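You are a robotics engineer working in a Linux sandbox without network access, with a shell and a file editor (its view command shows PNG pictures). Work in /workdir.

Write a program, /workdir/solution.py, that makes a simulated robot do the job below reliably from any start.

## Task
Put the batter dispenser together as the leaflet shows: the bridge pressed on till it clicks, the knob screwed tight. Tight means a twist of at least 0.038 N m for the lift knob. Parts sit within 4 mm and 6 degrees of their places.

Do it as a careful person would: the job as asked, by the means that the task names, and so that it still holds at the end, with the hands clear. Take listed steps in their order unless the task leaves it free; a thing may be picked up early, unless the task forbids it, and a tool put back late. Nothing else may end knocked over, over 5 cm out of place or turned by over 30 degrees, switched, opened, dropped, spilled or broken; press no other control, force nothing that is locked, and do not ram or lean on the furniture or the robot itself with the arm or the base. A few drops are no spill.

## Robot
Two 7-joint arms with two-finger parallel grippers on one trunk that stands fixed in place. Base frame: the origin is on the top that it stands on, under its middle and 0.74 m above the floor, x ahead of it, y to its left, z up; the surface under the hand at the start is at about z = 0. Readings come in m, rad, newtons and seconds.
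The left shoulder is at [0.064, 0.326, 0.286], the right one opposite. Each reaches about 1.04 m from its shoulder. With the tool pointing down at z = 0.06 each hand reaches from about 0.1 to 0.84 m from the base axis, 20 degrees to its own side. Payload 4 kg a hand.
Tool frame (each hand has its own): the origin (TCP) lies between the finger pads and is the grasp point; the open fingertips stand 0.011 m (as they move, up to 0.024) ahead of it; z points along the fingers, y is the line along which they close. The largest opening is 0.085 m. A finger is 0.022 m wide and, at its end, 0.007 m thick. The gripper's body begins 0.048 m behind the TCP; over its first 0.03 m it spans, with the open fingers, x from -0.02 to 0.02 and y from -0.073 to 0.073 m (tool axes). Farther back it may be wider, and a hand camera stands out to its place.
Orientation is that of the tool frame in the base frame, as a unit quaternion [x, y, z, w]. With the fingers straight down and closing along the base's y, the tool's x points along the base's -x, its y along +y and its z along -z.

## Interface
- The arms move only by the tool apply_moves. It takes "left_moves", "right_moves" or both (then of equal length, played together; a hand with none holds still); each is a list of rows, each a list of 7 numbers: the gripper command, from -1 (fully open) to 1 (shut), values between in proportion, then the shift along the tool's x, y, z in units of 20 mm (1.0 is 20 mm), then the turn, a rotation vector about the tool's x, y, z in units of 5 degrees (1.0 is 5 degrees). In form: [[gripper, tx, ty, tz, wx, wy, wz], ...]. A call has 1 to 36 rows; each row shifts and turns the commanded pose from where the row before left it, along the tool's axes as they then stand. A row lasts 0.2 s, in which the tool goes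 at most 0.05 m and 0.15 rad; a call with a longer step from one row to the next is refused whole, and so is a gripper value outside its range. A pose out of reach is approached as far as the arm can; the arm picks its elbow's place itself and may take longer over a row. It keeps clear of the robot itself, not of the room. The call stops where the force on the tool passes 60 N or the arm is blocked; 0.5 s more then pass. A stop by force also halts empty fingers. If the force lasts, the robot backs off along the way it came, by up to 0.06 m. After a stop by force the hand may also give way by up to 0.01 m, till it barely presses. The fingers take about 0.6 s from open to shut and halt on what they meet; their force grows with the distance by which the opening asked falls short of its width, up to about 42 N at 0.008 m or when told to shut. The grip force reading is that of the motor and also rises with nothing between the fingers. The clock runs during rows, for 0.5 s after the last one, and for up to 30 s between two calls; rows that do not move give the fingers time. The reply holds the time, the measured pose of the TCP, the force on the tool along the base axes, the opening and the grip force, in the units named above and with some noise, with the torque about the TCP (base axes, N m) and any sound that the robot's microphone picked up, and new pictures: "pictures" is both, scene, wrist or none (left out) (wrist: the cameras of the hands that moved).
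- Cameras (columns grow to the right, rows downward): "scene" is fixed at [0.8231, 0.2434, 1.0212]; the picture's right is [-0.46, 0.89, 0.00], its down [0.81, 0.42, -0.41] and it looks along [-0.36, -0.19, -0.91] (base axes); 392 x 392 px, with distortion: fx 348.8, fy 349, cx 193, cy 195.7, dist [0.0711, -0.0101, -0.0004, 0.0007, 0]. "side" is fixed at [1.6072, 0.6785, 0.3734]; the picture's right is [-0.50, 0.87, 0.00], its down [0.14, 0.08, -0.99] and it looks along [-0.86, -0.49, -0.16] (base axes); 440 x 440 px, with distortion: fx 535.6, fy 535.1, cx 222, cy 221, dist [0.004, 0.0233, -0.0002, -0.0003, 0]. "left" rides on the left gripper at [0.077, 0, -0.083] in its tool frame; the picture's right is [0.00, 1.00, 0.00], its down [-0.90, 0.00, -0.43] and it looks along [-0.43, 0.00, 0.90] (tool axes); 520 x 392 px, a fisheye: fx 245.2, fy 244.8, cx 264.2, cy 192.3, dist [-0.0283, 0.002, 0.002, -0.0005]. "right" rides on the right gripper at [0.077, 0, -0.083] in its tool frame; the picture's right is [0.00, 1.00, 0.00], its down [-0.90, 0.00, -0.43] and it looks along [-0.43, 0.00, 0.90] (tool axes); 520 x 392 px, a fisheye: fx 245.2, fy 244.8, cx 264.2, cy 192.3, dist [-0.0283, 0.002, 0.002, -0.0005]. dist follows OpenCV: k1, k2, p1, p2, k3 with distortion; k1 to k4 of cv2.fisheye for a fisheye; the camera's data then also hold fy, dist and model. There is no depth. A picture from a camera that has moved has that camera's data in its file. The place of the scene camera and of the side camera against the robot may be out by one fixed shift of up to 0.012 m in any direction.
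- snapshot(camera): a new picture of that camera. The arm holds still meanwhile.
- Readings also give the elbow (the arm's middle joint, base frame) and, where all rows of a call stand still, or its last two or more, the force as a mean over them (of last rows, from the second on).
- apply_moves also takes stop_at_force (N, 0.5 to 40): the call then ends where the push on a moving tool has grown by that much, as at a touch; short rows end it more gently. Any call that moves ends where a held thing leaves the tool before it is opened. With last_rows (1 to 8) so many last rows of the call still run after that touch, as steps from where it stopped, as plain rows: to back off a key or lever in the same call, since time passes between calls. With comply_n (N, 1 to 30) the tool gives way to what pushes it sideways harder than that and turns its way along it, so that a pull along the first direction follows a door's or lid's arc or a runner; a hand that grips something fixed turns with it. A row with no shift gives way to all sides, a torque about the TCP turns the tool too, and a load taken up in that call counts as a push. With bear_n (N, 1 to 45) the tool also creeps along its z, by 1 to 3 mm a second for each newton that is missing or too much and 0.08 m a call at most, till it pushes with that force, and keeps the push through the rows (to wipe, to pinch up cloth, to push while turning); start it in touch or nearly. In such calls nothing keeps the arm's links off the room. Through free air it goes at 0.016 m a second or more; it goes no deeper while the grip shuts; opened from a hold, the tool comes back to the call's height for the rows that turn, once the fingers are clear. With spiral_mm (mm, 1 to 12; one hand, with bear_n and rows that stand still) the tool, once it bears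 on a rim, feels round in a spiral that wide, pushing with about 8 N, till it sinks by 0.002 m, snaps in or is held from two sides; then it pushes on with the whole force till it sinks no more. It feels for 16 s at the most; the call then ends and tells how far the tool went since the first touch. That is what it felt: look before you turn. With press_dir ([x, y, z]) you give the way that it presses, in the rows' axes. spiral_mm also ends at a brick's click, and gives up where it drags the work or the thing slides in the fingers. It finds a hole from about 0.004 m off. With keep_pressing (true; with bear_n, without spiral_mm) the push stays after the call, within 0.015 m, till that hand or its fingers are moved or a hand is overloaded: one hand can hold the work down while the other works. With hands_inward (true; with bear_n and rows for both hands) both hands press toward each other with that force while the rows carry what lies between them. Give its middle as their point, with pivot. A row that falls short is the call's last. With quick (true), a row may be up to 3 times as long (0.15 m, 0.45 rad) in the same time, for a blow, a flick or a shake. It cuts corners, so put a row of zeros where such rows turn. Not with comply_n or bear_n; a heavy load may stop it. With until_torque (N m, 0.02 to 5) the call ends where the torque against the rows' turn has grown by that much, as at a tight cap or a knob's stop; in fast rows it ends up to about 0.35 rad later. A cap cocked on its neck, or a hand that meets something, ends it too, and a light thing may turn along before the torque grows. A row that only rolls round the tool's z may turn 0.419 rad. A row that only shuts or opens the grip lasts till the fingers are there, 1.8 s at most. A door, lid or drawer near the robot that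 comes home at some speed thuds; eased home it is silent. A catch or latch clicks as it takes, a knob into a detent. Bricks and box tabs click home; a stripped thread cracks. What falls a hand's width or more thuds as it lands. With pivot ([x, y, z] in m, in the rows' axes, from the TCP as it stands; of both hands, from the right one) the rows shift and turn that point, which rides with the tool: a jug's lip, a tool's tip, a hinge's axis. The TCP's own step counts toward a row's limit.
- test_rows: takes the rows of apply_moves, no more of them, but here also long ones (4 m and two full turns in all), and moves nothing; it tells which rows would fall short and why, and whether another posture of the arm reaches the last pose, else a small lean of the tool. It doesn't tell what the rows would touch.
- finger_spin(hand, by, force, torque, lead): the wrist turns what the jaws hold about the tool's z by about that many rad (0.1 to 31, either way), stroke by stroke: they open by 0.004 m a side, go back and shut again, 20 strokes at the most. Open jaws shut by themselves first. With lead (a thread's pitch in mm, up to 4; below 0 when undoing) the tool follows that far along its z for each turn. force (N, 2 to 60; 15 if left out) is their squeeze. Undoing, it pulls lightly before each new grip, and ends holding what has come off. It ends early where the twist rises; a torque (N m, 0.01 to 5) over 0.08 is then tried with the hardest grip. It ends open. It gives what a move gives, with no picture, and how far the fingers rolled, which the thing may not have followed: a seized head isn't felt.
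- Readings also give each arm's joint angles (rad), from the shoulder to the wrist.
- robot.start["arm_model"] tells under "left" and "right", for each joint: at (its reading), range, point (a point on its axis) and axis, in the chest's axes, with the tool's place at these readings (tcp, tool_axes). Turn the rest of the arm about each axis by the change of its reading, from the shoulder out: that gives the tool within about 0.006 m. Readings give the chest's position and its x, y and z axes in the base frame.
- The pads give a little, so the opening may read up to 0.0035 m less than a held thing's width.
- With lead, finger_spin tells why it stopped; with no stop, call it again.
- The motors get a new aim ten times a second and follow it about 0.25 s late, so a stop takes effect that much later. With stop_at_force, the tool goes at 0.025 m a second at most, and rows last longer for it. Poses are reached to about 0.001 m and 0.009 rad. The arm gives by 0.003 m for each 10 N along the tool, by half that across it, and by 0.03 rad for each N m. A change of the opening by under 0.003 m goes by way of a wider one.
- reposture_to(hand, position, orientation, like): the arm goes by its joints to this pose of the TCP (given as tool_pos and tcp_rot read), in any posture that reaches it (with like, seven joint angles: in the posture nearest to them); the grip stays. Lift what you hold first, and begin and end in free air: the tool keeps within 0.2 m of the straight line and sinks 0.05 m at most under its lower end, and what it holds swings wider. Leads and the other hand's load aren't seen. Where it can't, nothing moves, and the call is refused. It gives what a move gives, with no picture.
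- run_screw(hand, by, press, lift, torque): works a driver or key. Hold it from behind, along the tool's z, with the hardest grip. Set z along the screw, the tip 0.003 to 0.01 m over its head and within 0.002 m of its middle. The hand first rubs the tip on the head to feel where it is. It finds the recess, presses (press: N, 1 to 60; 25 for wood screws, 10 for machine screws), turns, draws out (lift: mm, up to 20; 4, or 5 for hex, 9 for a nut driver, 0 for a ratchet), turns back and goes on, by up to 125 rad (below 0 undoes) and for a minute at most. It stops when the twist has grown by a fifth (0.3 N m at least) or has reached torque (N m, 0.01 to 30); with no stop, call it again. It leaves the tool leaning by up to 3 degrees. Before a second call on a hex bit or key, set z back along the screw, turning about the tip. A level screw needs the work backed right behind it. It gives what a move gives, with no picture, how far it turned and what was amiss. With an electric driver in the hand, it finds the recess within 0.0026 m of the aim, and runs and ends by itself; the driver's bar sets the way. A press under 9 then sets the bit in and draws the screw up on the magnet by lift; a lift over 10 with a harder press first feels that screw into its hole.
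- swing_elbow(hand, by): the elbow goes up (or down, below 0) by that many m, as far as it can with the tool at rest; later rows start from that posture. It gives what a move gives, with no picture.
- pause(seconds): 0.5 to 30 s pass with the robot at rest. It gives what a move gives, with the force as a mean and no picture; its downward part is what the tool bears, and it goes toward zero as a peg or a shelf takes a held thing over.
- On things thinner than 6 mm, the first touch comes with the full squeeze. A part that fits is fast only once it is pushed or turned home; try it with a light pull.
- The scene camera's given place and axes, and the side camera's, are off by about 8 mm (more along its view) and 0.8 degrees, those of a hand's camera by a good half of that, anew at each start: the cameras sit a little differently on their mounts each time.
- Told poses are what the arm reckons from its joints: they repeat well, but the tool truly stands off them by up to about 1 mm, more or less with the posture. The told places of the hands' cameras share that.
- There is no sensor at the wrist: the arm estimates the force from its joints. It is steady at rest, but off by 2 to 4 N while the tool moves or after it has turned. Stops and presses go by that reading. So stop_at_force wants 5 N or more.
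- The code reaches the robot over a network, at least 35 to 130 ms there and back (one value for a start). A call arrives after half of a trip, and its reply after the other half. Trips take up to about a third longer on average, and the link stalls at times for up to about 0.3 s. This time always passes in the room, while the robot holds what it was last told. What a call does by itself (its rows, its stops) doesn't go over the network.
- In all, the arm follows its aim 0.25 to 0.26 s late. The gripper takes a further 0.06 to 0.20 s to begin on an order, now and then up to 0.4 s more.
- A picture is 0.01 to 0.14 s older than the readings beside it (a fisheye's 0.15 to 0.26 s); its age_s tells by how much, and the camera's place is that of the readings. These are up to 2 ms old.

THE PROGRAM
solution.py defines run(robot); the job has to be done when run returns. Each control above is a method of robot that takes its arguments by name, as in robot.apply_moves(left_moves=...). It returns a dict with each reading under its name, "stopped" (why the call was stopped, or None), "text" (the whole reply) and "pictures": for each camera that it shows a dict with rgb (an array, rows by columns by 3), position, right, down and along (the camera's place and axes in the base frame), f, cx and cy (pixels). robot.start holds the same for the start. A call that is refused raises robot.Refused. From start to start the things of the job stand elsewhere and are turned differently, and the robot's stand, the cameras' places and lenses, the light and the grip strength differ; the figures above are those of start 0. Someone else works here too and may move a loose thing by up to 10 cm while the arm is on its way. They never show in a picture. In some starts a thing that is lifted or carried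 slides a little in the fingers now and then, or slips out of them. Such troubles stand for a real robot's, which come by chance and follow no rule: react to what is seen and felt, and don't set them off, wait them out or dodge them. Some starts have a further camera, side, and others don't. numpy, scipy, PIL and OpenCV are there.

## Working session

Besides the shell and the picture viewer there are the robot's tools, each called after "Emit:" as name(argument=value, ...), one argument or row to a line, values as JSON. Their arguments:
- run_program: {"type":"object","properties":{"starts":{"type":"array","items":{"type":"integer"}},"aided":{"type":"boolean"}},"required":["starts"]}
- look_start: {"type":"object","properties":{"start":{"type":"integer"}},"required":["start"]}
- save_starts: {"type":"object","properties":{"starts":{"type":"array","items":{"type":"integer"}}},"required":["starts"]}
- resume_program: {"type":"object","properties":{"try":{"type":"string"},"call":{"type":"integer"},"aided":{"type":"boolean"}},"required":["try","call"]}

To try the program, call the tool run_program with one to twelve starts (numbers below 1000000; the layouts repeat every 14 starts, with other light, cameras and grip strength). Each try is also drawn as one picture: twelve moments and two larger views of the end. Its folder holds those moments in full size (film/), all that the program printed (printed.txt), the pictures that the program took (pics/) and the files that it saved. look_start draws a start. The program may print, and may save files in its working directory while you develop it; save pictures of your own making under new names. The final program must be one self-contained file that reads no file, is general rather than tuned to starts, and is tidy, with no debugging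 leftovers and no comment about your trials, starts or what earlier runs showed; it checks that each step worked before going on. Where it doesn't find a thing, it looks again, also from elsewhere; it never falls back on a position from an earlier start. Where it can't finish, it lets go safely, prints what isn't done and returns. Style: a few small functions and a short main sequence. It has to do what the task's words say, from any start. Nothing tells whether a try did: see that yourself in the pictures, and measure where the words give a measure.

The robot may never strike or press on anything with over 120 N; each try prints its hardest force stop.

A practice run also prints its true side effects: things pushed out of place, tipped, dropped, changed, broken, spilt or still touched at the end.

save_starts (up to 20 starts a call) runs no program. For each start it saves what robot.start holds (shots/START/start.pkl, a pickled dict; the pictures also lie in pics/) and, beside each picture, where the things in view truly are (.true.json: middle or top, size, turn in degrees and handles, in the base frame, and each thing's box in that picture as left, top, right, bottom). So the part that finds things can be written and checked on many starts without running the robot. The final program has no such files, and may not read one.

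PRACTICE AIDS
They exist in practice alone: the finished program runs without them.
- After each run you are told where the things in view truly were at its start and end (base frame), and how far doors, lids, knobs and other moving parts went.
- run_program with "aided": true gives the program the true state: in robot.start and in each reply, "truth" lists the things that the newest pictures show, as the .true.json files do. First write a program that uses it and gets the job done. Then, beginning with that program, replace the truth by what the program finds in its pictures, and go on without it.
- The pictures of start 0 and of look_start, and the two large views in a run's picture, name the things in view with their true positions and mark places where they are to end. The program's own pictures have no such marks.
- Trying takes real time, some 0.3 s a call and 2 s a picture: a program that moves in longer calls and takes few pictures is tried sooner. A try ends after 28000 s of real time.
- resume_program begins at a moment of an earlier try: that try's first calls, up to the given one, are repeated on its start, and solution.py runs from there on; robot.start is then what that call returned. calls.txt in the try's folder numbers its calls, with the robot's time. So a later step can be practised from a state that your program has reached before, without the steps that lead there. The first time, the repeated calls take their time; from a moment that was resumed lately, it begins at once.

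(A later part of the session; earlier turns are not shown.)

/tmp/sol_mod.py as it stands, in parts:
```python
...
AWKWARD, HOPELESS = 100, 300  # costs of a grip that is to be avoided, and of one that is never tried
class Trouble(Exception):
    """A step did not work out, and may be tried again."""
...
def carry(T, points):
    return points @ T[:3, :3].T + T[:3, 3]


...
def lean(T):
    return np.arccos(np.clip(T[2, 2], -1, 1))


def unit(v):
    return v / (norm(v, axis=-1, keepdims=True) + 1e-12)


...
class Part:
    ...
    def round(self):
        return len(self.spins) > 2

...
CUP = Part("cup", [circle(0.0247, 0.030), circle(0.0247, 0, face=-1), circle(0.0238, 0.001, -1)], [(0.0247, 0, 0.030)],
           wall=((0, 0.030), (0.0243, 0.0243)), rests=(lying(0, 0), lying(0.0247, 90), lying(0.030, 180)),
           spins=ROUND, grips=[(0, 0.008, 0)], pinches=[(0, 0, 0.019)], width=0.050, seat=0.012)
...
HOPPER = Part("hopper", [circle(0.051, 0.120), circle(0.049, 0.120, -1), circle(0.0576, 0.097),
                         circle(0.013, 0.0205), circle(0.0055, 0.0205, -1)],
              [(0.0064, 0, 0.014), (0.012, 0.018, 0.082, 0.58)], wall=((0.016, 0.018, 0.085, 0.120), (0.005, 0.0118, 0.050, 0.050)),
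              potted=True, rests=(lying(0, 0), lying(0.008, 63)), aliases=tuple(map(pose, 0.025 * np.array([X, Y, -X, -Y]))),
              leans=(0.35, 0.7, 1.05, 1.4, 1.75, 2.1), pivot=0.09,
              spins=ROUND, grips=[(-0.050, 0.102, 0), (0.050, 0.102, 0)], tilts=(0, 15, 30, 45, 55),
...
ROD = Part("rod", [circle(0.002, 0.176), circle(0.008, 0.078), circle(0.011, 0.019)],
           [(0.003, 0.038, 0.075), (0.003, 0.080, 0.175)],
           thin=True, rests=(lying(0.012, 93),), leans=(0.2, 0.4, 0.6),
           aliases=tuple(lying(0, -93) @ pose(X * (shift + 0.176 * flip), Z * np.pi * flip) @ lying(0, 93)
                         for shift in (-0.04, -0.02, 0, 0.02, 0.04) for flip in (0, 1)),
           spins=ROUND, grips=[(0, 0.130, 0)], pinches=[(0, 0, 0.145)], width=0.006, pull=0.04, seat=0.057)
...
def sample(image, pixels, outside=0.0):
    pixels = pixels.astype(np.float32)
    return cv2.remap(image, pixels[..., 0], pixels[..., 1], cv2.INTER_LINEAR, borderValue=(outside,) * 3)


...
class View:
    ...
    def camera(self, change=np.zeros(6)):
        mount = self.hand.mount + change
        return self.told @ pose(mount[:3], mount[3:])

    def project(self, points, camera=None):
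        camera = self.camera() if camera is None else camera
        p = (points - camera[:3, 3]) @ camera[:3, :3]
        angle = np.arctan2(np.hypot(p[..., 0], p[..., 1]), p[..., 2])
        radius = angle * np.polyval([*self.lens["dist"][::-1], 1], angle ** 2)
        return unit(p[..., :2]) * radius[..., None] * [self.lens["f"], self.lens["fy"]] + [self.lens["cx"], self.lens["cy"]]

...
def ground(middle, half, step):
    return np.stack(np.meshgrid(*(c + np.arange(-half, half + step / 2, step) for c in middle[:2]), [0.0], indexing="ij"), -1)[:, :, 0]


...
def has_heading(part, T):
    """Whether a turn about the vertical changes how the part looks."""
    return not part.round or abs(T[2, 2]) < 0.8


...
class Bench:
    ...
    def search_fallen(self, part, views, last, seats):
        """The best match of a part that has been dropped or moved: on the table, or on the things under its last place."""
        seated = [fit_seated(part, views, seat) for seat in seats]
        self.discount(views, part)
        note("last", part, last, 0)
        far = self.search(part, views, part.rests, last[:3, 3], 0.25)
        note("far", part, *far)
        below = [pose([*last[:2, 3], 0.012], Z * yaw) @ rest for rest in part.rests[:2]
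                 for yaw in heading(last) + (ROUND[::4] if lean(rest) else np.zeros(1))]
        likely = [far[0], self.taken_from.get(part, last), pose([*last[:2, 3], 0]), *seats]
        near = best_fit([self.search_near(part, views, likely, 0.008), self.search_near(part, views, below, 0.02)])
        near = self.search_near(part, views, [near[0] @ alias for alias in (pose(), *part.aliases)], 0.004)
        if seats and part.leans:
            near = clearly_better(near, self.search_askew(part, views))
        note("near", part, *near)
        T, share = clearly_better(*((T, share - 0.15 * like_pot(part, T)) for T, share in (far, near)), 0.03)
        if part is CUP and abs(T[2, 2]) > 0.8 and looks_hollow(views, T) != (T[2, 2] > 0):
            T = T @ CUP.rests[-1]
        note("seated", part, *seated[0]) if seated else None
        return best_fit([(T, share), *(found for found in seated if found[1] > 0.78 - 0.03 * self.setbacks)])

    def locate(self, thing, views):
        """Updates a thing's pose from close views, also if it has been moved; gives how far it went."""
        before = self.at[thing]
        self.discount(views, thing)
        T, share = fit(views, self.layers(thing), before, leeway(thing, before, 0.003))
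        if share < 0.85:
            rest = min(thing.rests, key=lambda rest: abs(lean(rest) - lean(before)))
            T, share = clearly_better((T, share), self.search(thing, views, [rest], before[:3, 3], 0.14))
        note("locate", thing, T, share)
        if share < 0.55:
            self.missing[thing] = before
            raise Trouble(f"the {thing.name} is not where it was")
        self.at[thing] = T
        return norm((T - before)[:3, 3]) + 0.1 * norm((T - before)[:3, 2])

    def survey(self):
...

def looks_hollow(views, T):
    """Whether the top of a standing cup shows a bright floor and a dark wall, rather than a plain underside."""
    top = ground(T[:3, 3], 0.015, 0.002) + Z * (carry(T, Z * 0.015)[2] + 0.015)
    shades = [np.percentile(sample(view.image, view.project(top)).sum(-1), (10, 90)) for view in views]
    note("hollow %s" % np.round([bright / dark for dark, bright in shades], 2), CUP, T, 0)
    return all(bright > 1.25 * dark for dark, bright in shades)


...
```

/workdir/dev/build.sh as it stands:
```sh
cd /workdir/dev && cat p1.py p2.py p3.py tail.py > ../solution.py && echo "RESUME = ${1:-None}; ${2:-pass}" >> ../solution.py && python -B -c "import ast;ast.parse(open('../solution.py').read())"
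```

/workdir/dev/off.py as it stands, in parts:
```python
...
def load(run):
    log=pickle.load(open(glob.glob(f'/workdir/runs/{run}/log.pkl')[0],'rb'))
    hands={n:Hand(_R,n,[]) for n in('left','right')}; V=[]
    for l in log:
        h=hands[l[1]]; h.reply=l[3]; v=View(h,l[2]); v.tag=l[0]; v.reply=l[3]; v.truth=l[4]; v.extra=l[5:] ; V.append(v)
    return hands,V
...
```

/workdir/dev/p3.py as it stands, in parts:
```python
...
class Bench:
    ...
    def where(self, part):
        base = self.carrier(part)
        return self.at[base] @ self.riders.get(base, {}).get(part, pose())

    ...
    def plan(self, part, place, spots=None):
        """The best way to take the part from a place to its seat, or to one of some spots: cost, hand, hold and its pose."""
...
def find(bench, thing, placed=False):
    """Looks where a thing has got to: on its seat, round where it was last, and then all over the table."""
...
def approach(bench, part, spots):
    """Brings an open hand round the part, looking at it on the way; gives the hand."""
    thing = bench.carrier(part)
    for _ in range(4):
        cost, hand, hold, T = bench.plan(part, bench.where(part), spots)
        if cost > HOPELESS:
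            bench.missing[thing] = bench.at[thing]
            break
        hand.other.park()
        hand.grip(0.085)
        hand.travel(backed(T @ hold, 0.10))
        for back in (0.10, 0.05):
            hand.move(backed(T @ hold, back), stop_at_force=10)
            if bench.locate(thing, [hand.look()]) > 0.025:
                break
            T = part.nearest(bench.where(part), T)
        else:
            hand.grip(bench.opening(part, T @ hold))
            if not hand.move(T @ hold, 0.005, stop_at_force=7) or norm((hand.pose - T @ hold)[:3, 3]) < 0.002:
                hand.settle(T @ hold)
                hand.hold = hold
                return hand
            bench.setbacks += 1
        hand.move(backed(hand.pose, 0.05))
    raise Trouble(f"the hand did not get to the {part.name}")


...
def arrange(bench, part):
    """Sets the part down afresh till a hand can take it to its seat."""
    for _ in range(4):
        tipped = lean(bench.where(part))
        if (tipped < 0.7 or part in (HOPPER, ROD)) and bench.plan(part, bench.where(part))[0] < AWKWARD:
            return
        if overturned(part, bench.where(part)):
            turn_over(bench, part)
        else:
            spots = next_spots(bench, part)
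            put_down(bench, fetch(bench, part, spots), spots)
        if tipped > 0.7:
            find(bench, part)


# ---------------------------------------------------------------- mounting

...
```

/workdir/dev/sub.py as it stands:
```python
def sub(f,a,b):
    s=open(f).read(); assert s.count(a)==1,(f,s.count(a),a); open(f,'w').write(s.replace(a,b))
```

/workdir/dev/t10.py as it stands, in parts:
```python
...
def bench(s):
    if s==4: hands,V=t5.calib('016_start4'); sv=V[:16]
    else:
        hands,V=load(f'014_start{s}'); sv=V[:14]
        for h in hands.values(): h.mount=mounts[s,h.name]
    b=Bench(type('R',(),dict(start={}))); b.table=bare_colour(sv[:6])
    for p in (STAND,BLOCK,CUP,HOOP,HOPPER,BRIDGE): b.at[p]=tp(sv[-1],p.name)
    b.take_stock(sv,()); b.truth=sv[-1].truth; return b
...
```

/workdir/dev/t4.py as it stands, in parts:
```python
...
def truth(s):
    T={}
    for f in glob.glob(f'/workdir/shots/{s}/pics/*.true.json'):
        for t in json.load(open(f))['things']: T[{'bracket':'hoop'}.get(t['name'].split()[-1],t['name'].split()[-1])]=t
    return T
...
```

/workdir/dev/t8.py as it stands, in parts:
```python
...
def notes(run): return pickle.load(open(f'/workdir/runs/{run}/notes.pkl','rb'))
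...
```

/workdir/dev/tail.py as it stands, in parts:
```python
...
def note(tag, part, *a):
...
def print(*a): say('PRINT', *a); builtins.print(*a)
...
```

```bash
cd /workdir/dev; cat p2.py; cat tail.py | head -120
```

```text
# ------------------------------------------------------------------ vision

def sample(image, pixels, outside=0.0):
    pixels = pixels.astype(np.float32)
    return cv2.remap(image, pixels[..., 0], pixels[..., 1], cv2.INTER_LINEAR, borderValue=(outside,) * 3)


def chroma(image):
    return image / (image.sum(-1, keepdims=True) + 1e-3) - 1 / 3


class View:
    """One picture of a hand camera, with a mask of the pixels that the hand does not cover."""

    def __init__(self, hand, picture):
        self.hand, self.lens, self.tool = hand, picture, hand.pose
        axes = np.array([picture["right"], picture["down"], picture["along"]]).T
        self.told = pose(picture["position"], Rotation.from_matrix(axes).as_rotvec())
        self.image = cv2.GaussianBlur(picture["rgb"].astype(np.float32), (0, 0), 0.7)
        rows, columns = np.indices(self.image.shape[:2])
        self.clear = np.uint8((np.hypot(columns - picture["cx"], rows - picture["cy"]) < 0.98 * picture["f"]))
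        self.clear[:3] = self.clear[-3:] = 0
        self.grain = 2 + 2 * np.median(norm(np.diff(self.image, axis=1), axis=2)[self.clear[:, 1:] > 0])
        y = hand.read("grip_width") / 2
        for side in (-1, 1):
            for corners in ([(y, 0.024), (y + 0.008, 0.024), (y, -0.020), (y + 0.016, -0.020)],
                            [(y, -0.016), (y + 0.022, -0.012), (0.005, -0.055), (0.075, -0.055)],
                            [(0, -0.045), (0.075, -0.055), (0, -0.080), (0.075, -0.080)]):
                points = [(x * (0.012 if z > -0.03 else 0.022), side * v, z) for v, z in corners for x in (-1, 1)]
                self.clear = self.without(carry(self.tool, np.array(points)), self.clear)
        self.free = self.clear        # less what the hand holds
        self.open = self.clear        # less other things than the one that is sought
        self.known = np.zeros_like(self.clear)  # the edges of those things

    def camera(self, change=np.zeros(6)):
        mount = self.hand.mount + change
        return self.told @ pose(mount[:3], mount[3:])

    def project(self, points, camera=None):
        camera = self.camera() if camera is None else camera
        p = (points - camera[:3, 3]) @ camera[:3, :3]
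        angle = np.arctan2(np.hypot(p[..., 0], p[..., 1]), p[..., 2])
        radius = angle * np.polyval([*self.lens["dist"][::-1], 1], angle ** 2)
        return unit(p[..., :2]) * radius[..., None] * [self.lens["f"], self.lens["fy"]] + [self.lens["cx"], self.lens["cy"]]

    def without(self, points, mask):
        """The mask less what a body with these corner points covers."""
        hull = cv2.convexHull(np.int32(self.project(points).round()))
        return cv2.polylines(cv2.fillConvexPoly(mask.copy(), hull, 0), [hull], True, 0, 3)

    def beside(self, part, T, mask):
        """The mask less what a part covers."""
        points = carry(T, part.edges()[:, 0])
        for piece in cKDTree(points).query_ball_point(points[::2], 0.015) if part.thin else [slice(None)]:
            mask = self.without(points[piece], mask)
        return mask

    def slopes(self, pixels, normals, offsets):
        """How steeply the colour changes across each edge sample, at these offsets from it."""
        spots = pixels[:, None] + offsets[:, None] * normals[:, None]
        step = 0.5 * normals[:, None]
        return norm(sample(self.image, spots + step) - sample(self.image, spots - step), axis=2) / self.grain


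def ground(middle, half, step):
    return np.stack(np.meshgrid(*(c + np.arange(-half, half + step / 2, step) for c in middle[:2]), [0.0], indexing="ij"), -1)[:, :, 0]


def top_view(views, grid):
    """For each view: the chroma at the grid's points, and how well the view shows them."""
    colours, weights = [], []
    for view in views:
        pixels, sight = view.project(grid), view.camera()[:3, 3] - grid
        colours.append(chroma(sample(view.image, pixels)))
        weights.append(sample(view.clear, pixels) * np.maximum(sight[..., 2], 0) / norm(sight, axis=-1) ** 2)
    return np.array(colours), np.array(weights)


def bare_colour(views):
    """The chroma of the table: the commonest tint in front of the robot that is not grey."""
    colours, weights = top_view(views, ground([0.3, 0], 0.25, 0.01))
    tints = colours[(weights > 0) & (norm(colours, axis=-1) > 0.04)]
    return np.median(tints[unit(tints) @ unit(np.median(tints, axis=0)) > 0.9], axis=0)


def cover(views, grid, table):
    """For each view: how unlike the bare table the grid's points look (0 to 1), and the weight of that."""
    colours, weights = top_view(views, grid)
    return np.clip(1.8 - 2.5 * colours @ table / (table @ table), 0, 1), weights


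def bare_table(views, table):
    """A grid over the table, and which of its points one of the views shows to be bare."""
    grid = ground([0.45, 0], 0.8, 0.01)
    covered, weights = cover(views, grid, table)
    return grid, ((covered < 0.5) & (weights > 0)).any(0)


def outlines(bench, part, rest, views, middle, half):
    """The poses at which the outline of the part, so resting, best matches what covers the table, best first."""
    step = 0.004
    points = carry(rest, part.edges()[:, 0])
    rest = pose(-points.mean(0) * [1, 1, 0] * (lean(rest) > 0)) @ rest
    grid = ground(middle, half + 0.12, step) + Z * np.median(points[:, 2])
    covered, weights = cover(views, grid, bench.table)
    covered *= [sample(view.open, view.project(grid)) for view in views]
    covered = np.float32(((covered * weights).sum(0) + 0.05) / (weights.sum(0) + 0.1) * ~bench.cluttered(grid))
    patch = ground([0, 0], 0.152, step)
    yaws = np.arange(0, 2 * np.pi, np.pi / 24 if has_heading(part, rest) else 7)
    scores = []
    for yaw in yaws:
        inside = np.float32(part.hides(spin(yaw) @ rest, patch))
        blurred, wider = (cv2.dilate(inside, cv2.getStructuringElement(cv2.MORPH_ELLIPSE, (n, n)))
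                          for n in ((3, 7) if part.thin else (5, 13)))
        around = wider - blurred
        scores.append(cv2.filter2D(covered, -1, inside / inside.sum() - (1.5 if part.thin else 1) * around / around.sum()))
    best, choice = np.max(scores, 0), np.argmax(scores, 0)
    best[abs(grid - middle)[..., :2].max(-1) > half] = -1
    found = []
    for _ in range(5):
        cell = np.unravel_index(best.argmax(), best.shape)
        found.append((best[cell], pose(grid[cell] * [1, 1, 0], Z * yaws[choice[cell]]) @ rest))
        best[norm(grid - grid[cell], axis=-1) < 0.05] = -1
    return found


def has_heading(part, T):
    """Whether a turn about the vertical changes how the part looks."""
    return not part.round or abs(T[2, 2]) < 0.8


def trace(view, layers, T, spread, mask):
    """The visible edge samples of layered parts at pose T: pixels, normals, and the pixel shift per unknown."""
    camera, rows = view.camera(), []
    for part, place in layers[::-1]:
        eye = carry(inv(T @ place), camera[:3, 3])
        edges = part.edges(eye, lean(T @ place) < 0.3)
        points = carry(place, edges[:, 0])
        shown = part.shows(edges, eye) & (sample(mask, view.project(carry(T, points))[None])[0] > 0)
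        rows.append(np.stack([points, points + 1e-4 * edges[:, 1] @ place[:3, :3].T], 1)[shown])
        mask = view.without(carry(T, points), mask)
    points = np.concatenate(rows)
    pixels, ahead = np.moveaxis(view.project(carry(T, points)), 1, 0)
    normals = unit(ahead - pixels)[:, ::-1] * [1, -1]
    shifts = [view.project(carry(T @ pose(d[:3], d[3:6]), points[:, 0]), view.camera(d[6:])) - pixels
              for d in 1e-3 * np.diag(spread)[spread > 0]]
    return pixels, normals, 1e3 * np.einsum("knj,nj->nk", shifts, normals)


def fit(views, layers, T, spread, carried=False):
    """Moves a pose till the parts' edges lie on those of the pictures.

    spread tells how far off it may be: its shift and turn, then (to calibrate) those of the camera.
    A carried pose is one in the tool frame. Gives the pose and the share of edges that were found.
    """
    attitude = pose(rotation=turn(T))
    T, layers = pose(T[:3, 3]), [(part, attitude @ place) for part, place in layers]
    spread = np.pad(np.array(spread, float), (0, 12 - len(spread)))
    total, random = np.zeros(np.count_nonzero(spread)), np.random.default_rng(0)
    for stage, reach in enumerate((16, 8, 2.5, 2, 1.5, 1.5)):
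        offsets = np.arange(-reach, reach + 0.1, 0.5)
        slopes, shifts, known = [], [], []
        for view in views:
            pixels, normals, shift = trace(view, layers, view.tool @ T if carried else T, spread,
                                           view.clear if carried else view.free)
            if len(pixels):
                slopes.append(view.slopes(pixels, normals, offsets))
                shifts.append(shift)
                known.append(sample(view.known, pixels[None])[0])
        if sum(map(len, slopes)) < 12:
            return T @ attitude, 0.0
        slopes, shifts = np.concatenate(slopes), np.concatenate(shifts)
        if stage < 2:
            step = best_trial(slopes, shifts, total, 0.3 ** stage, random)
        else:
            step, hits = least_squares(slopes, shifts, total, offsets)
        total += step
        change = np.zeros(12)
        change[spread > 0] = step * spread[spread > 0]
        T = T @ pose(change[:3], change[3:6])
        views[0].hand.mount += change[6:]
    return T @ attitude, hits @ (1 - 0.6 * np.concatenate(known)) / max(len(hits), 20 * len(views[:4]))


def best_trial(slopes, shifts, total, width, random):
    """The step, out of ever narrower random draws, that puts the most edge under the samples."""
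    strength = np.float32(slopes ** 2 / (slopes ** 2 + 4))
    best, scatter = np.zeros(len(total)), width * np.eye(len(total))
    for blur in (2.5, 1.5, 1):
        soft = cv2.GaussianBlur(strength, (0, 1), blur)
        trials = best + np.r_[[0 * best], random.normal(size=(1500, len(best))) @ scatter]
        columns = np.clip(2 * trials @ shifts.T + slopes.shape[1] / 2, 0, slopes.shape[1] - 1).astype(int)
        merit = soft[np.arange(len(soft)), columns].mean(1) - 0.004 * ((total + trials) ** 2).sum(1)
        ranked = trials[np.argsort(-merit)]
        best, scatter = ranked[0], np.linalg.cholesky(np.cov(ranked[:60].T) + 1e-6 * np.eye(len(best))).T
    return best


def least_squares(slopes, shifts, total, offsets):
    """The step that draws each sample to its nearest edge, and which samples lie on one."""
    before, here, after = slopes[:, :-2], slopes[:, 1:-1], slopes[:, 2:]
    places = offsets[1:-1] + 0.25 * (before - after) / np.minimum(before - 2 * here + after, -1e-6)
    weights = ((here >= before) & (here > after)) * np.clip(here - 0.7, 0, 2) / 2 / (1 + (2.5 * places / offsets[-1]) ** 2)
    nearest = np.arange(len(slopes)), weights.argmax(1)
    weight, place = weights[nearest], places[nearest]
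    step = np.linalg.solve(shifts.T @ (shifts * weight[:, None]) + np.eye(len(total)), shifts.T @ (weight * place) - total)
    return step, weight > 0.1


# ======== development only ========
import pickle, time, collections
CLOCK = collections.Counter(last=time.time())
np.set_printoptions(precision=4, suppress=True, linewidth=170)
TRACE = []; DROP = []; DROPS = {}; LOG = []; TRUE = {}; TAG = ['']
NAMES = dict(stand='stand', cup='cup', bracket='hoop', hopper='hopper', rod='rod', spring='spring', bridge='bridge', knob='knob', block='block', leaflet='leaflet', pot='pot')
def _truth(r):
    for t in r.get('truth') or []:
        n = NAMES.get(t['name'].split()[-1])
        if n: TRUE[n] = t
def true_pose(n):
    t = TRUE[n]
    return pose([*t['centre'][:2], t['foot_top_z'][0]], Z * np.radians(t['yaw'])) @ pose(Y * dict(stand=-.015, hoop=-.0175).get(n, 0))
import builtins
_out = open('dev.txt', 'w')
def say(*a): builtins.print(*a, file=_out, flush=True)
class Spy:
    def __init__(s, robot): s._r = robot; s.start = robot.start; s.Refused = robot.Refused; _truth(robot.start); s.last = None; s.n = 0
    def __getattr__(s, k):
        f = getattr(s._r, k)
        def call(**kw):
            t0 = time.time(); CLOCK['cpu'] += t0 - CLOCK['last']
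            try: r = f(**kw)
            except s._r.Refused as e:
                say('   REFUSED', k, TAG[0], str(e)[:150], {a: np.round(b, 2) for a, b in kw.items() if a in ('position', 'like')}, s.last[kw.get('hand', 'left') + '_joint angles']); raise
            if k in ('apply_moves', 'reposture_to') and DROP:
                DROP[0] -= 1
                if DROP[0] == 0:
                    key = DROP[1] + '_moves'; DROP.clear(); s.n += 2
                    s._r.apply_moves(**{key: [[-1, 0, 0, 0, 0, 0, 0]]}); r = s._r.apply_moves(**{key: [[1, 0, 0, 0, 0, 0, 0]]}); say('   INJECTED DROP', r[key[:-5] + 'tool_pos'])
            TRACE.append((s.n + 1, k, kw, {a: b for a, b in r.items() if a != 'pictures'}))
            s.n += 1; _truth(r); CLOCK['last'] = time.time(); kind = k + ' ' + ' '.join(a for a in kw if a in ('stop_at_force', 'bear_n')); CLOCK[kind] += time.time() - t0; CLOCK[kind + ' n'] += 1
            if k == 'snapshot' and kw['camera'] != 'scene':
                LOG.append((TAG[0], kw['camera'], r['pictures'][kw['camera']], {a: b for a, b in s.last.items() if a not in ('pictures', 'text')}, dict(TRUE)))
            elif k != 'snapshot':
                s.last = r
                extra = [l for l in r['text'].split('\n') if not l.startswith(('left_', 'right_', 'chest', 't:', 'left joints', 'right joints', 'stops so far', 'hardest press'))]
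                if extra: say('   #%d %.0fs' % (s.n, r['t']), k, TAG[0], ' | '.join(extra)[:230])
            return r
        return call
def _err(T, part):
    n = part.name
    if n not in TRUE: return '?'
    if TRUE[n].get('tilt', 0) > 10:
        return 'ERR%s lean %.0f/%s' % ((1000 * (carry(T, Z * part.edges()[:, 0, 2].max() / 2) - TRUE[n]['centre'])).round(0), np.degrees(lean(T)), TRUE[n]['tilt'])
    U = true_pose(n); a = np.degrees(heading(T) - heading(U)); m = 360 / len(part.spins)
    h = (TRUE[n]['foot_top_z'][1] - TRUE[n]['foot_top_z'][0]) / 2 * (part not in (STAND, HOOP, BLOCK))
    d = 1000 * (carry(T, Z * h) - carry(U, Z * h))
    return 'err(%.1f %.1f %.1f%s) tilt %.1f/%s' % (*d, ' %.1fd' % ((a + m / 2) % m - m / 2) if m > 100 else '', np.degrees(np.arccos(min(1, T[2, 2]))), TRUE[n].get('tilt'))
def note(tag, part, *a):
    TAG[0] = tag + ' ' + part.name
    if tag == 'plan':
        c = min(a[0], key=lambda c: c[0]); say('\nplan', part.name, c[1].name, 'cost %.1f tilt %.0f' % (c[0], np.degrees(np.arccos(-.99999 * c[2][2, 2]))))
    elif isinstance(a[0], Hand):
        h = a[0]; t = TRUE.get(part.name, {})
        if tag == 'gripped' and DROPS.get(part.name): DROP[:] = [DROPS[part.name].pop(0), h.name]
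        say('%s %s #%d %.0fs' % (tag, part.name, SPY[0].n, h.reply['t']), h.name[0], h.read('tool_pos'), 'F', h.read('force'), 'M %.3f' % h.read('wrist_torque')[2], 'w', h.read('grip_width'), h.read('grasp_force'), 'true', t.get('centre'), t.get('foot_top_z'), t.get('yaw'), t.get('tilt'), *(('off', (1000 * (h.pose - a[1])[:3, 3]).round(1)) if len(a) > 1 else ()))
    else:
        say('%s %s #%d v%d' % (tag, part.name, SPY[0].n, len(LOG) - 1), '%.2f' % a[1], _err(a[0], part), *(('d', (1000 * (a[2][:3, 3] - Z * .012)).round(1), np.degrees(turn(a[2])).round(1)) if len(a) > 2 else ()))
        NOTES.append((tag, part.name, len(LOG) - 1, a))
NOTES = []; SPY = []
PARTS = {p.name: p for p in (POT, STAND, BLOCK, CUP, HOOP, HOPPER, ROD, SPRING, BRIDGE, KNOB)}
STATES = {}; STOP = None
def print(*a): say('PRINT', *a); builtins.print(*a)
_recover = recover; _persevere = persevere; NOW = [None]
def recover(bench):
    say('   truth', TRUE.get(NOW[0])); _recover(bench); say('   truth', TRUE.get(NOW[0]))
def persevere(bench, step, *a):
    name = NOW[0] = a[0].name if a and step is mount else step.__name__
    STATES[name] = dict(call=SPY[0].n, at={p.name: T for p, T in bench.at.items()}, riders={b.name: {p.name: T for p, T in r.items()} for b, r in bench.riders.items()},
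        table=bench.table, clutter=np.array(bench.clutter.data), hands=[(h.mount.copy(), h.parked, h.command, h.room, h.depth) for h in bench.hands], clicks=list(bench.clicks))
    say('== %s from call %d' % (name, SPY[0].n))
    if name == STOP: raise SystemError('dev stop')
    return _persevere(bench, step, *a)
def restore(robot, run_, name):
    st = pickle.load(open('/workdir/runs/%s/states.pkl' % run_, 'rb'))[name]; robot.n = st['call']
    bench = Bench(robot); bench.at = {PARTS[n]: T for n, T in st['at'].items()}; bench.table = st['table']; bench.clutter = cKDTree(np.r_[bench.clutter.data, st['clutter']])
    bench.riders = {PARTS[b]: {PARTS[n]: T for n, T in r.items()} for b, r in st['riders'].items()}
    for h, s in zip(bench.hands, st['hands']): h.mount, h.parked, h.command, h.room, h.depth = (*s, 1.0)[:5]
    for h in bench.hands: h.parked = h.pose[2, 3] > .8
    bench.missing = {PARTS[n]: T for n, T in st.get('missing', {}).items()}
    bench.clicks += st.get('clicks', ['snap'] * (BRIDGE in bench.riders[STAND]))
    return bench
def resume(robot, run_, name):
    bench = restore(robot, run_, name)
    for part in ORDER[ORDER.index(PARTS[name]):] if name in PARTS else (): persevere(bench, mount, part)
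    if name != 'square_up': persevere(bench, screw)
    persevere(bench, square_up)
    for hand in bench.hands: hand.park()
_run = run
def run(robot):
    SPY.append(Spy(robot)); t00 = time.time()
    if 'ANY' in DROPS:
        r = np.random.default_rng(int(robot.start['pictures']['scene']['rgb'].sum())); n = DROPS.pop('ANY')
        for name in r.choice(n[1:], n[0], replace=False): DROPS[str(name)] = [int(r.integers(2, 7))]
        say('drops', DROPS)
    try: resume(SPY[0], *RESUME) if RESUME else _run(SPY[0])
    except Exception as e:
        import traceback; say(traceback.format_exc()[-1200:]); say({n: (t['centre'], t['foot_top_z'], t['yaw'], t.get('tilt')) for n, t in TRUE.items()})
    finally:
        say('END #%d %.0fs cpu %.0f real %.0f' % (SPY[0].n, SPY[0].last['t'], CLOCK['cpu'], time.time() - t00), {k: round(v) for k, v in CLOCK.items() if k != 'last'})
        for n, o in (('log', LOG), ('notes', NOTES), ('states', STATES), ('trace', TRACE)): pickle.dump(o, open(n + '.pkl', 'wb'))
```

```bash
cd /workdir/dev; cp p3.py p3.bak8; python - <<'E'
from sub import sub
sub('p3.py','''def looks_hollow(views, T):
    """Whether the top of a standing cup shows a bright floor and a dark wall, rather than a plain underside."""
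    top = ground(T[:3, 3], 0.015, 0.002) + Z * (carry(T, Z * 0.015)[2] + 0.015)
    shades = [np.percentile(sample(view.image, view.project(top)).sum(-1), (10, 90)) for view in views]
    note("hollow %s" % np.round([bright / dark for dark, bright in shades], 2), CUP, T, 0)
    return all(bright > 1.25 * dark for dark, bright in shades)
''','''def right_way_round(views, T):
    """The cup's pose, reversed if need be: its mouth shows bright and dark, whereas its underside is plain."""
    facing = np.array([unit(view.camera()[:3, 3] - carry(T, Z * 0.015)) @ T[:3, 2] for view in views])
    side = np.sign(max(facing, key=abs))
    end = carry(T, ground([0, 0], 0.013, 0.002) + Z * 0.015 * (1 + side))
    shades = [np.percentile(sample(view.image, view.project(end)).sum(-1), (10, 90))
              for view, cosine in zip(views, side * facing) if cosine > 0.18]
    note("hollow %+d %s %s" % (side, facing.round(2), np.round([bright / dark for dark, bright in shades], 2)), CUP, T, 0)
    hollow = all(bright > 1.25 * dark for dark, bright in shades)
    return T @ CUP.rests[-1] if shades and hollow != (side > 0) else T
''')
sub('p3.py','''        if part is CUP and abs(T[2, 2]) > 0.8 and looks_hollow(views, T) != (T[2, 2] > 0):
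            T = T @ CUP.rests[-1]
''','''        T = right_way_round(views, T) if part is CUP else T
''')
sub('p3.py','''        note("locate", thing, T, share)
        if share < 0.55:
            self.missing[thing] = before
            raise Trouble(f"the {thing.name} is not where it was")
''','''        note("locate", thing, T, share)
        if share < 0.55:
            self.missing[thing] = before
            raise Trouble(f"the {thing.name} is not where it was")
        if thing is CUP and has_heading(CUP, T):
            T = right_way_round(views, T)
''')
E
cat > t80.py <<'E'
from off import *
from off import _R
import sol_mod
def nt(tag,*a):
    if tag.startswith('hollow'): print('      ',tag)
sol_mod.note=nt
for run in ['033_start55','034_start56','038_start88','038_start90','038_start92','044_start113','044_start114','044_start116','044_start117','049_start146','051_start146']:
    try:
        hands,V=load(run); st=pickle.load(open(f'/workdir/runs/{run}/states.pkl','rb')); N=pickle.load(open(f'/workdir/runs/{run}/notes.pkl','rb'))
    except Exception as e: print(run,e); continue
    for h,s in zip(hands.values(),list(st.values())[-1]['hands']): h.mount=s[0]
    for n in N:
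        if n[1]=='cup' and (n[0]=='far' or (n[0]=='locate' and abs(n[3][0][2,2])<.8)):
            j=n[2]; T=n[3][0]; t=V[j].truth.get('cup',{})
            if n[0]=='far':
                near=[m for m in N if m[0]=='near' and m[2]==j]
                if near and near[0][3][1]>n[3][1]+.03: T=near[0][3][0]
            print(run,n[0],j,'est',T[:3,2].round(2),carry(T,Z*.015).round(3),'true',t.get('centre'),t.get('yaw'),t.get('tilt'))
            U=right_way_round(V[j-3:j+1] if n[0]=='far' else V[j:j+1],T); print('       ->',U[:3,2].round(2))
E
python t80.py
```

```text
033_start55 far 21 est [ 0.01 -0.01 -1.  ] [0.37  0.114 0.014] true [0.371, 0.114, 0.015] -67.0 0
       hollow -1 [-0.97 -0.9  -0.88 -0.97] [2.1  4.83 3.42 1.99]
       -> [-0.01  0.01  1.  ]
034_start56 far 21 est [0.02 0.02 1.  ] [0.439 0.07  0.031] true [0.439, 0.07, 0.033] -63.0 0
       hollow +1 [0.96 0.96 0.92 0.91] [1.88 2.06 2.13 2.55]
       -> [0.02 0.02 1.  ]
034_start56 far 27 est [0.02 0.02 1.  ] [0.44  0.068 0.031] true [0.439, 0.068, 0.033] -66.0 0
       hollow +1 [0.96 0.95 0.92 0.93] [1.9  2.23 3.12 2.14]
       -> [0.02 0.02 1.  ]
038_start88 far 21 est [ 0.  0. -1.] [ 0.205 -0.079  0.015] true [0.206, -0.079, 0.015] -11.0 0
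       hollow -1 [-0.95 -0.93 -0.92 -0.94] [1.91 2.72 4.19 2.35]
       -> [-0.  0.  1.]
038_start88 far 27 est [-0.01  0.01  1.  ] [ 0.259 -0.009  0.031] true [0.26, -0.009, 0.033] -63.0 0
       hollow +1 [0.96 0.95 0.91 0.92] [1.61 1.62 4.29 3.71]
       -> [-0.01  0.01  1.  ]
038_start90 far 23 est [ 0.01 -0.11  0.99] [0.246 0.012 0.028] true [0.246, 0.009, 0.03] 139.0 8
       hollow +1 [0.97 0.96 0.88 0.9 ] [3.26 2.13 3.26 4.02]
       -> [ 0.01 -0.11  0.99]
038_start90 far 35 est [ 0.18  0.4  -0.9 ] [0.01  0.031 0.015] true [0.246, 0.009, 0.03] 139.0 8
       hollow -1 [-0.37 -0.56 -0.42 -0.31] [4.82 3.22 6.29 3.63]
       -> [-0.18 -0.4   0.9 ]
038_start90 far 39 est [ 0.45  0.89 -0.08] [-0.012  0.025  0.028] true [0.246, 0.009, 0.03] 139.0 8
       hollow -1 [ 0.07 -0.28  0.02  0.02] [1.41]
       -> [-0.45 -0.89  0.08]
038_start92 far 24 est [ 0.  0. -1.] [ 0.356 -0.35   0.015] true [0.356, -0.349, 0.015] 38.0 0
       hollow -1 [-0.97 -0.95 -0.92 -0.97] [3.56 1.79 2.68 3.14]
       -> [-0.  0.  1.]
044_start113 far 21 est [ 0.  0. -1.] [0.396 0.022 0.015] true [0.397, 0.022, 0.015] 5.0 0
       hollow -1 [-0.95 -0.96 -0.93 -0.92] [2.7  1.53 2.91 4.64]
       -> [-0.  0.  1.]
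044_start114 far 22 est [-0.95 -0.31 -0.04] [0.198 0.149 0.02 ] true [0.207, 0.147, 0.027] -89.0 0
       hollow -1 [-0.1   0.11 -0.11 -0.44] [1.47]
       -> [0.95 0.31 0.04]
044_start114 far 34 est [ 0.69 -0.71 -0.16] [0.53  0.111 0.026] true [0.207, 0.147, 0.027] -89.0 0
       hollow -1 [-0.28 -0.29  0.13  0.14] [1.26 1.1 ]
       -> [ 0.69 -0.71 -0.16]
044_start114 far 38 est [ 0.21 -0.06  0.98] [0.203 0.148 0.027] true [0.207, 0.147, 0.027] -89.0 0
       hollow +1 [0.99 0.89 0.86 0.95] [2.26 2.95 2.62 2.4 ]
       -> [ 0.21 -0.06  0.98]
044_start114 far 42 est [-0.97 -0.24 -0.03] [0.199 0.15  0.022] true [0.207, 0.147, 0.027] -89.0 0
       hollow -1 [-0.11  0.13 -0.08 -0.43] [1.41]
       -> [0.97 0.24 0.03]
044_start114 far 54 est [ 0.74 -0.66  0.1 ] [0.523 0.112 0.031] true [0.207, 0.147, 0.027] -89.0 0
       hollow +1 [ 0.05 -0.09  0.29  0.46] [1.06 1.06]
       -> [-0.74  0.66 -0.1 ]
044_start114 far 58 est [ 0.08 -0.19  0.98] [0.205 0.15  0.026] true [0.207, 0.147, 0.027] -89.0 0
       hollow +1 [0.99 0.94 0.88 0.94] [3.39 2.51 2.12 3.17]
       -> [ 0.08 -0.19  0.98]
044_start114 far 70 est [-0.71  0.71  0.01] [0.525 0.109 0.04 ] true [0.207, 0.147, 0.027] -89.0 0
       hollow -1 [ 0.01  0.26 -0.11 -0.39] [1.1]
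       -> [-0.71  0.71  0.01]
044_start114 far 74 est [ 0.13 -0.15  0.98] [0.204 0.149 0.028] true [0.207, 0.147, 0.027] -89.0 0
       hollow +1 [0.98 0.94 0.85 0.88] [2.16 2.69 4.25 2.68]
       -> [ 0.13 -0.15  0.98]
044_start114 far 78 est [ 0.15 -0.15  0.98] [0.204 0.149 0.028] true [0.207, 0.147, 0.027] -89.0 0
       hollow +1 [1.   0.93 0.87 0.92] [2.43 2.51 2.58 2.43]
       -> [ 0.15 -0.15  0.98]
044_start114 far 82 est [-0.99 -0.03 -0.11] [0.2   0.151 0.019] true [0.207, 0.147, 0.027] -89.0 0
       hollow -1 [-0.26  0.06 -0.07 -0.49] [1.58 1.39]
       -> [0.99 0.03 0.11]
044_start114 far 94 est [ 0.78 -0.63  0.04] [0.566 0.149 0.032] true [0.207, 0.147, 0.027] -89.0 0
       hollow +1 [-0.15 -0.17  0.24  0.28] [1.1 1.1]
       -> [-0.78  0.63 -0.04]
044_start114 far 98 est [ 0.13 -0.15  0.98] [0.204 0.149 0.027] true [0.207, 0.147, 0.027] -89.0 0
       hollow +1 [0.99 0.94 0.84 0.89] [2.07 2.59 4.21 2.65]
       -> [ 0.13 -0.15  0.98]
044_start114 far 102 est [ 0.18 -0.19  0.97] [0.204 0.15  0.029] true [0.207, 0.147, 0.027] -89.0 0
       hollow +1 [1.   0.92 0.89 0.94] [2.76 2.63 2.39 3.01]
       -> [ 0.18 -0.19  0.97]
044_start114 far 114 est [-0.17 -0.15  0.97] [0.536 0.108 0.004] true [0.207, 0.147, 0.027] -89.0 0
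       hollow +1 [0.99 0.9  0.84 0.95] [1.5  1.62 2.17 1.85]
       -> [-0.17 -0.15  0.97]
044_start116 far 21 est [0.   0.03 1.  ] [ 0.241 -0.031  0.025] true [0.242, -0.032, 0.027] -34.0 0
       hollow +1 [0.96 0.96 0.92 0.91] [1.88 1.78 3.4  2.81]
       -> [0.   0.03 1.  ]
044_start117 far 21 est [-0.03  0.01 -1.  ] [ 0.155 -0.09   0.014] true [0.156, -0.091, 0.015] 159.0 0
       hollow -1 [-0.99 -0.95 -0.92 -0.94] [2.   1.94 4.46 3.41]
       -> [ 0.03 -0.01  1.  ]
049_start146 far 21 est [ 0.  0. -1.] [ 0.432 -0.284  0.015] true [0.434, -0.282, 0.015] 62.0 0
       hollow -1 [-0.95 -0.87 -0.89 -0.99] [ inf 2.37 2.96 2.57]
       -> [-0.  0.  1.]
051_start146 locate 0 est [ 1.    0.09 -0.02] [ 0.389 -0.238  0.026] true [0.391, -0.237, 0.025] 96.0 90
       hollow +1 [0.65] [1.1]
       -> [-1.   -0.09  0.02]
051_start146 locate 1 est [ 0.99  0.1  -0.02] [ 0.389 -0.238  0.026] true [0.391, -0.237, 0.025] 96.0 90
       hollow +1 [0.73] [1.07]
       -> [-0.99 -0.1   0.02]
051_start146 far 5 est [0.7  0.71 0.  ] [ 0.108 -0.127  0.025] true [0.11, -0.126, 0.025] 135.0 90
       hollow +1 [ 0.06  0.24  0.01 -0.18] [1.04]
       -> [-0.7  -0.71 -0.  ]
051_start146 locate 6 est [0.71 0.7  0.  ] [ 0.11  -0.126  0.025] true [0.11, -0.126, 0.025] 135.0 90
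       hollow +1 [0.41] [1.08]
       -> [-0.71 -0.7  -0.  ]
051_start146 locate 7 est [0.7  0.71 0.  ] [ 0.11  -0.126  0.025] true [0.11, -0.126, 0.025] 135.0 90
       hollow +1 [0.32] [1.04]
       -> [-0.7  -0.71 -0.  ]
051_start146 far 11 est [ 0.  0. -1.] [ 0.098 -0.14   0.015] true [0.1, -0.14, 0.015] -148.0 180
       hollow -1 [-0.99 -0.96 -0.93 -0.97] [1.05 1.01 1.01 1.02]
       -> [ 0.  0. -1.]
051_start146 far 17 est [-0.87 -0.5  -0.02] [ 0.11  -0.132  0.026] true [0.112, -0.132, 0.025] -60.0 90
       hollow -1 [-0.06 -0.27 -0.13  0.1 ] [2.95]
       -> [0.87 0.5  0.02]
051_start146 locate 18 est [-0.87 -0.49 -0.02] [ 0.11  -0.132  0.026] true [0.112, -0.132, 0.025] -60.0 90
       hollow +1 [0.36] [1.08]
       -> [0.87 0.49 0.02]
051_start146 locate 19 est [-0.87 -0.49 -0.02] [ 0.11  -0.132  0.026] true [0.112, -0.132, 0.025] -60.0 90
       hollow +1 [0.47] [1.07]
       -> [0.87 0.49 0.02]
051_start146 far 23 est [1.   0.01 0.  ] [ 0.112 -0.127  0.025] true [0.114, -0.127, 0.025] -90.0 90
       hollow +1 [-0.02  0.2   0.27  0.  ] [1.1  1.22]
       -> [-1.   -0.01 -0.  ]
051_start146 locate 24 est [ 1.   -0.01  0.  ] [ 0.113 -0.127  0.025] true [0.114, -0.127, 0.025] -90.0 90
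       hollow +1 [0.84] [1.07]
       -> [-1.    0.01 -0.  ]
051_start146 locate 25 est [ 1.   -0.03  0.  ] [ 0.113 -0.127  0.025] true [0.114, -0.127, 0.025] -90.0 90
       hollow +1 [0.89] [1.03]
       -> [-1.    0.03 -0.  ]
051_start146 far 29 est [ 0.  0. -1.] [ 0.111 -0.075  0.015] true [0.113, -0.075, 0.015] -78.0 0
       hollow -1 [-0.98 -0.88 -0.86 -0.98] [1.39 3.51 4.59 2.04]
       -> [-0.  0.  1.]/tmp/sol_mod.py:974: RuntimeWarning: divide by zero encountered in scalar divide
  note("hollow %+d %s %s" % (side, facing.round(2), np.round([bright / dark for dark, bright in shades], 2)), CUP, T, 0)
```

```bash
cd /workdir/dev; python - <<'E'
from sub import sub
sub('p3.py','''    for _ in range(4):
        tipped = lean(bench.where(part))
        if (tipped < 0.7 or part in (HOPPER, ROD)) and bench.plan(part, bench.where(part))[0] < AWKWARD:
            return
''','''    for attempt in range(5):
        tipped, limit = lean(bench.where(part)), AWKWARD if attempt < 3 else HOPELESS
        if (tipped < 0.7 or part in (HOPPER, ROD)) and bench.plan(part, bench.where(part))[0] < limit:
            return
''')
sub('p3.py','''        if tipped > 0.7:
            find(bench, part)

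''','''        if tipped > 0.7:
            find(bench, part)
    raise Trouble(f"the {part.name} does not stand ready yet")

''')
E
diff p3.bak7 p3.py; sh build.sh "('047_start146','cup')" "STOP='hoop'"
```

```text
104,105c104
<         if part is CUP and abs(T[2, 2]) > 0.8 and looks_hollow(views, T) != (T[2, 2] > 0):
<             T = T @ CUP.rests[-1]
---
>         T = right_way_round(views, T) if part is CUP else T
120a120,121
>         if thing is CUP and has_heading(CUP, T):
>             T = right_way_round(views, T)
182c183,184
<                             + 0.3 * abs(hand.posture(path[0]) - hand.read("joint angles"))[6])
---
>                             + 0.3 * abs(hand.posture(path[0]) - hand.read("joint angles"))[6]
>                             + 5000 * max(0, *(hand.bulge(path[-2]) - 0.015)))
246,248c248,250
<     def plan(self, part, spots=None):
<         """The best way to take the part to its seat, or to one of some spots: cost, hand, hold and the part's pose."""
<         choices, place = [], self.where(part)
---
>     def plan(self, part, place, spots=None):
>         """The best way to take the part from a place to its seat, or to one of some spots: cost, hand, hold and its pose."""
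>         choices = []
283,288c285,294
< def looks_hollow(views, T):
<     """Whether the top of a standing cup shows a bright floor and a dark wall, rather than a plain underside."""
<     top = ground(T[:3, 3], 0.015, 0.002) + Z * (carry(T, Z * 0.015)[2] + 0.015)
<     shades = [np.percentile(sample(view.image, view.project(top)).sum(-1), (10, 90)) for view in views]
<     note("hollow %s" % np.round([bright / dark for dark, bright in shades], 2), CUP, T, 0)
<     return all(bright > 1.25 * dark for dark, bright in shades)
---
> def right_way_round(views, T):
>     """The cup's pose, reversed if need be: its mouth shows bright and dark, whereas its underside is plain."""
>     facing = np.array([unit(view.camera()[:3, 3] - carry(T, Z * 0.015)) @ T[:3, 2] for view in views])
>     side = np.sign(max(facing, key=abs))
>     end = carry(T, ground([0, 0], 0.013, 0.002) + Z * 0.015 * (1 + side))
>     shades = [np.percentile(sample(view.image, view.project(end)).sum(-1), (10, 90))
>               for view, cosine in zip(views, side * facing) if cosine > 0.18]
>     note("hollow %+d %s %s" % (side, facing.round(2), np.round([bright / dark for dark, bright in shades], 2)), CUP, T, 0)
>     hollow = all(bright > 1.25 * dark for dark, bright in shades)
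>     return T @ CUP.rests[-1] if shades and hollow != (side > 0) else T
420c426
<         cost, hand, hold, T = bench.plan(part, spots)
---
>         cost, hand, hold, T = bench.plan(part, bench.where(part), spots)
562a569,579
> def next_spots(bench, part):
>     """Where to set the part down: upright, or else on its side so that it is easier to set upright from there."""
>     place, upright = bench.where(part), bench.spots(part, part.rests[0])
>     direct = bench.plan(part, place, upright)[0]
>     if direct < 60 or lean(place) < 0.7 or part is ROD:
>         return upright
>     onward = [(bench.plan(part, T, upright)[0], T) for T in bench.spots(part, part.rests[1])]
>     limit = min(direct - 30, min(cost for cost, _ in onward) + 25)
>     return [T for cost, T in onward if cost < limit] or upright
> 
> 
564,567c581,584
<     """Sets the part down afresh, a step more upright each time, till a hand can take it to its seat."""
<     for _ in range(3):
<         tipped = lean(bench.where(part))
<         if (tipped < 0.7 or part in (HOPPER, ROD)) and bench.plan(part)[0] < AWKWARD:
---
>     """Sets the part down afresh till a hand can take it to its seat."""
>     for attempt in range(5):
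>         tipped, limit = lean(bench.where(part)), AWKWARD if attempt < 3 else HOPELESS
>         if (tipped < 0.7 or part in (HOPPER, ROD)) and bench.plan(part, bench.where(part))[0] < limit:
572c589
<             spots = bench.spots(part, [rest for rest in part.rests if rest is part.rests[0] or lean(rest) < tipped - 0.7][-1])
---
>             spots = next_spots(bench, part)
575a593
>     raise Trouble(f"the {part.name} does not stand ready yet")
```

Emit:
resume_program(
  try="047_start146",
  call=94,
  aided=true,
)

```text
start 146: the program ran to its end; ended at 455 s after 94 calls; force stops 0; side effects: none; picture: runs/052_start146/film.png
truly, at the start (base frame, m): dispenser stand middle [0.231, 0.011, 0.089], turned 78.0 degrees; drip cup middle [0.391, -0.237, 0.015], turned 91.0 degrees; hoop bracket middle [0.285, 0.221, 0.017], turned 54.0 degrees; batter hopper middle [0.264, 0.411, 0.069], turned -104.0 degrees; valve rod middle [0.289, -0.224, 0.096], turned -103.0 degrees; valve spring middle [0.28, -0.265, 0.045], turned -103.0 degrees; guide bridge middle [0.255, -0.127, 0.014], turned -150.0 degrees; lift knob middle [0.27, -0.306, 0.04], turned -103.0 degrees; leaflet middle [0.501, 0.025, 0.133], turned -90.0 degrees; parts block middle [0.28, -0.265, 0.023], turned -103.0 degrees; draining pot middle [0.264, 0.411, 0.052], turned -104.0 degrees
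truly, at the end (base frame, m): dispenser stand middle [0.231, 0.011, 0.089], turned 78.0 degrees; drip cup middle [0.245, 0.008, 0.027], turned -63.0 degrees; hoop bracket middle [0.285, 0.221, 0.017], turned 54.0 degrees; batter hopper middle [0.264, 0.411, 0.069], turned -104.0 degrees; valve rod middle [0.288, -0.224, 0.096], turned -107.0 degrees; valve spring middle [0.279, -0.265, 0.045], turned -102.0 degrees; guide bridge middle [0.255, -0.127, 0.014], turned -150.0 degrees; lift knob middle [0.27, -0.306, 0.04], turned -102.0 degrees; leaflet middle [0.501, 0.025, 0.133], turned -90.0 degrees; parts block middle [0.279, -0.265, 0.023], turned -102.0 degrees
Trying again: the cup slipped out.
```

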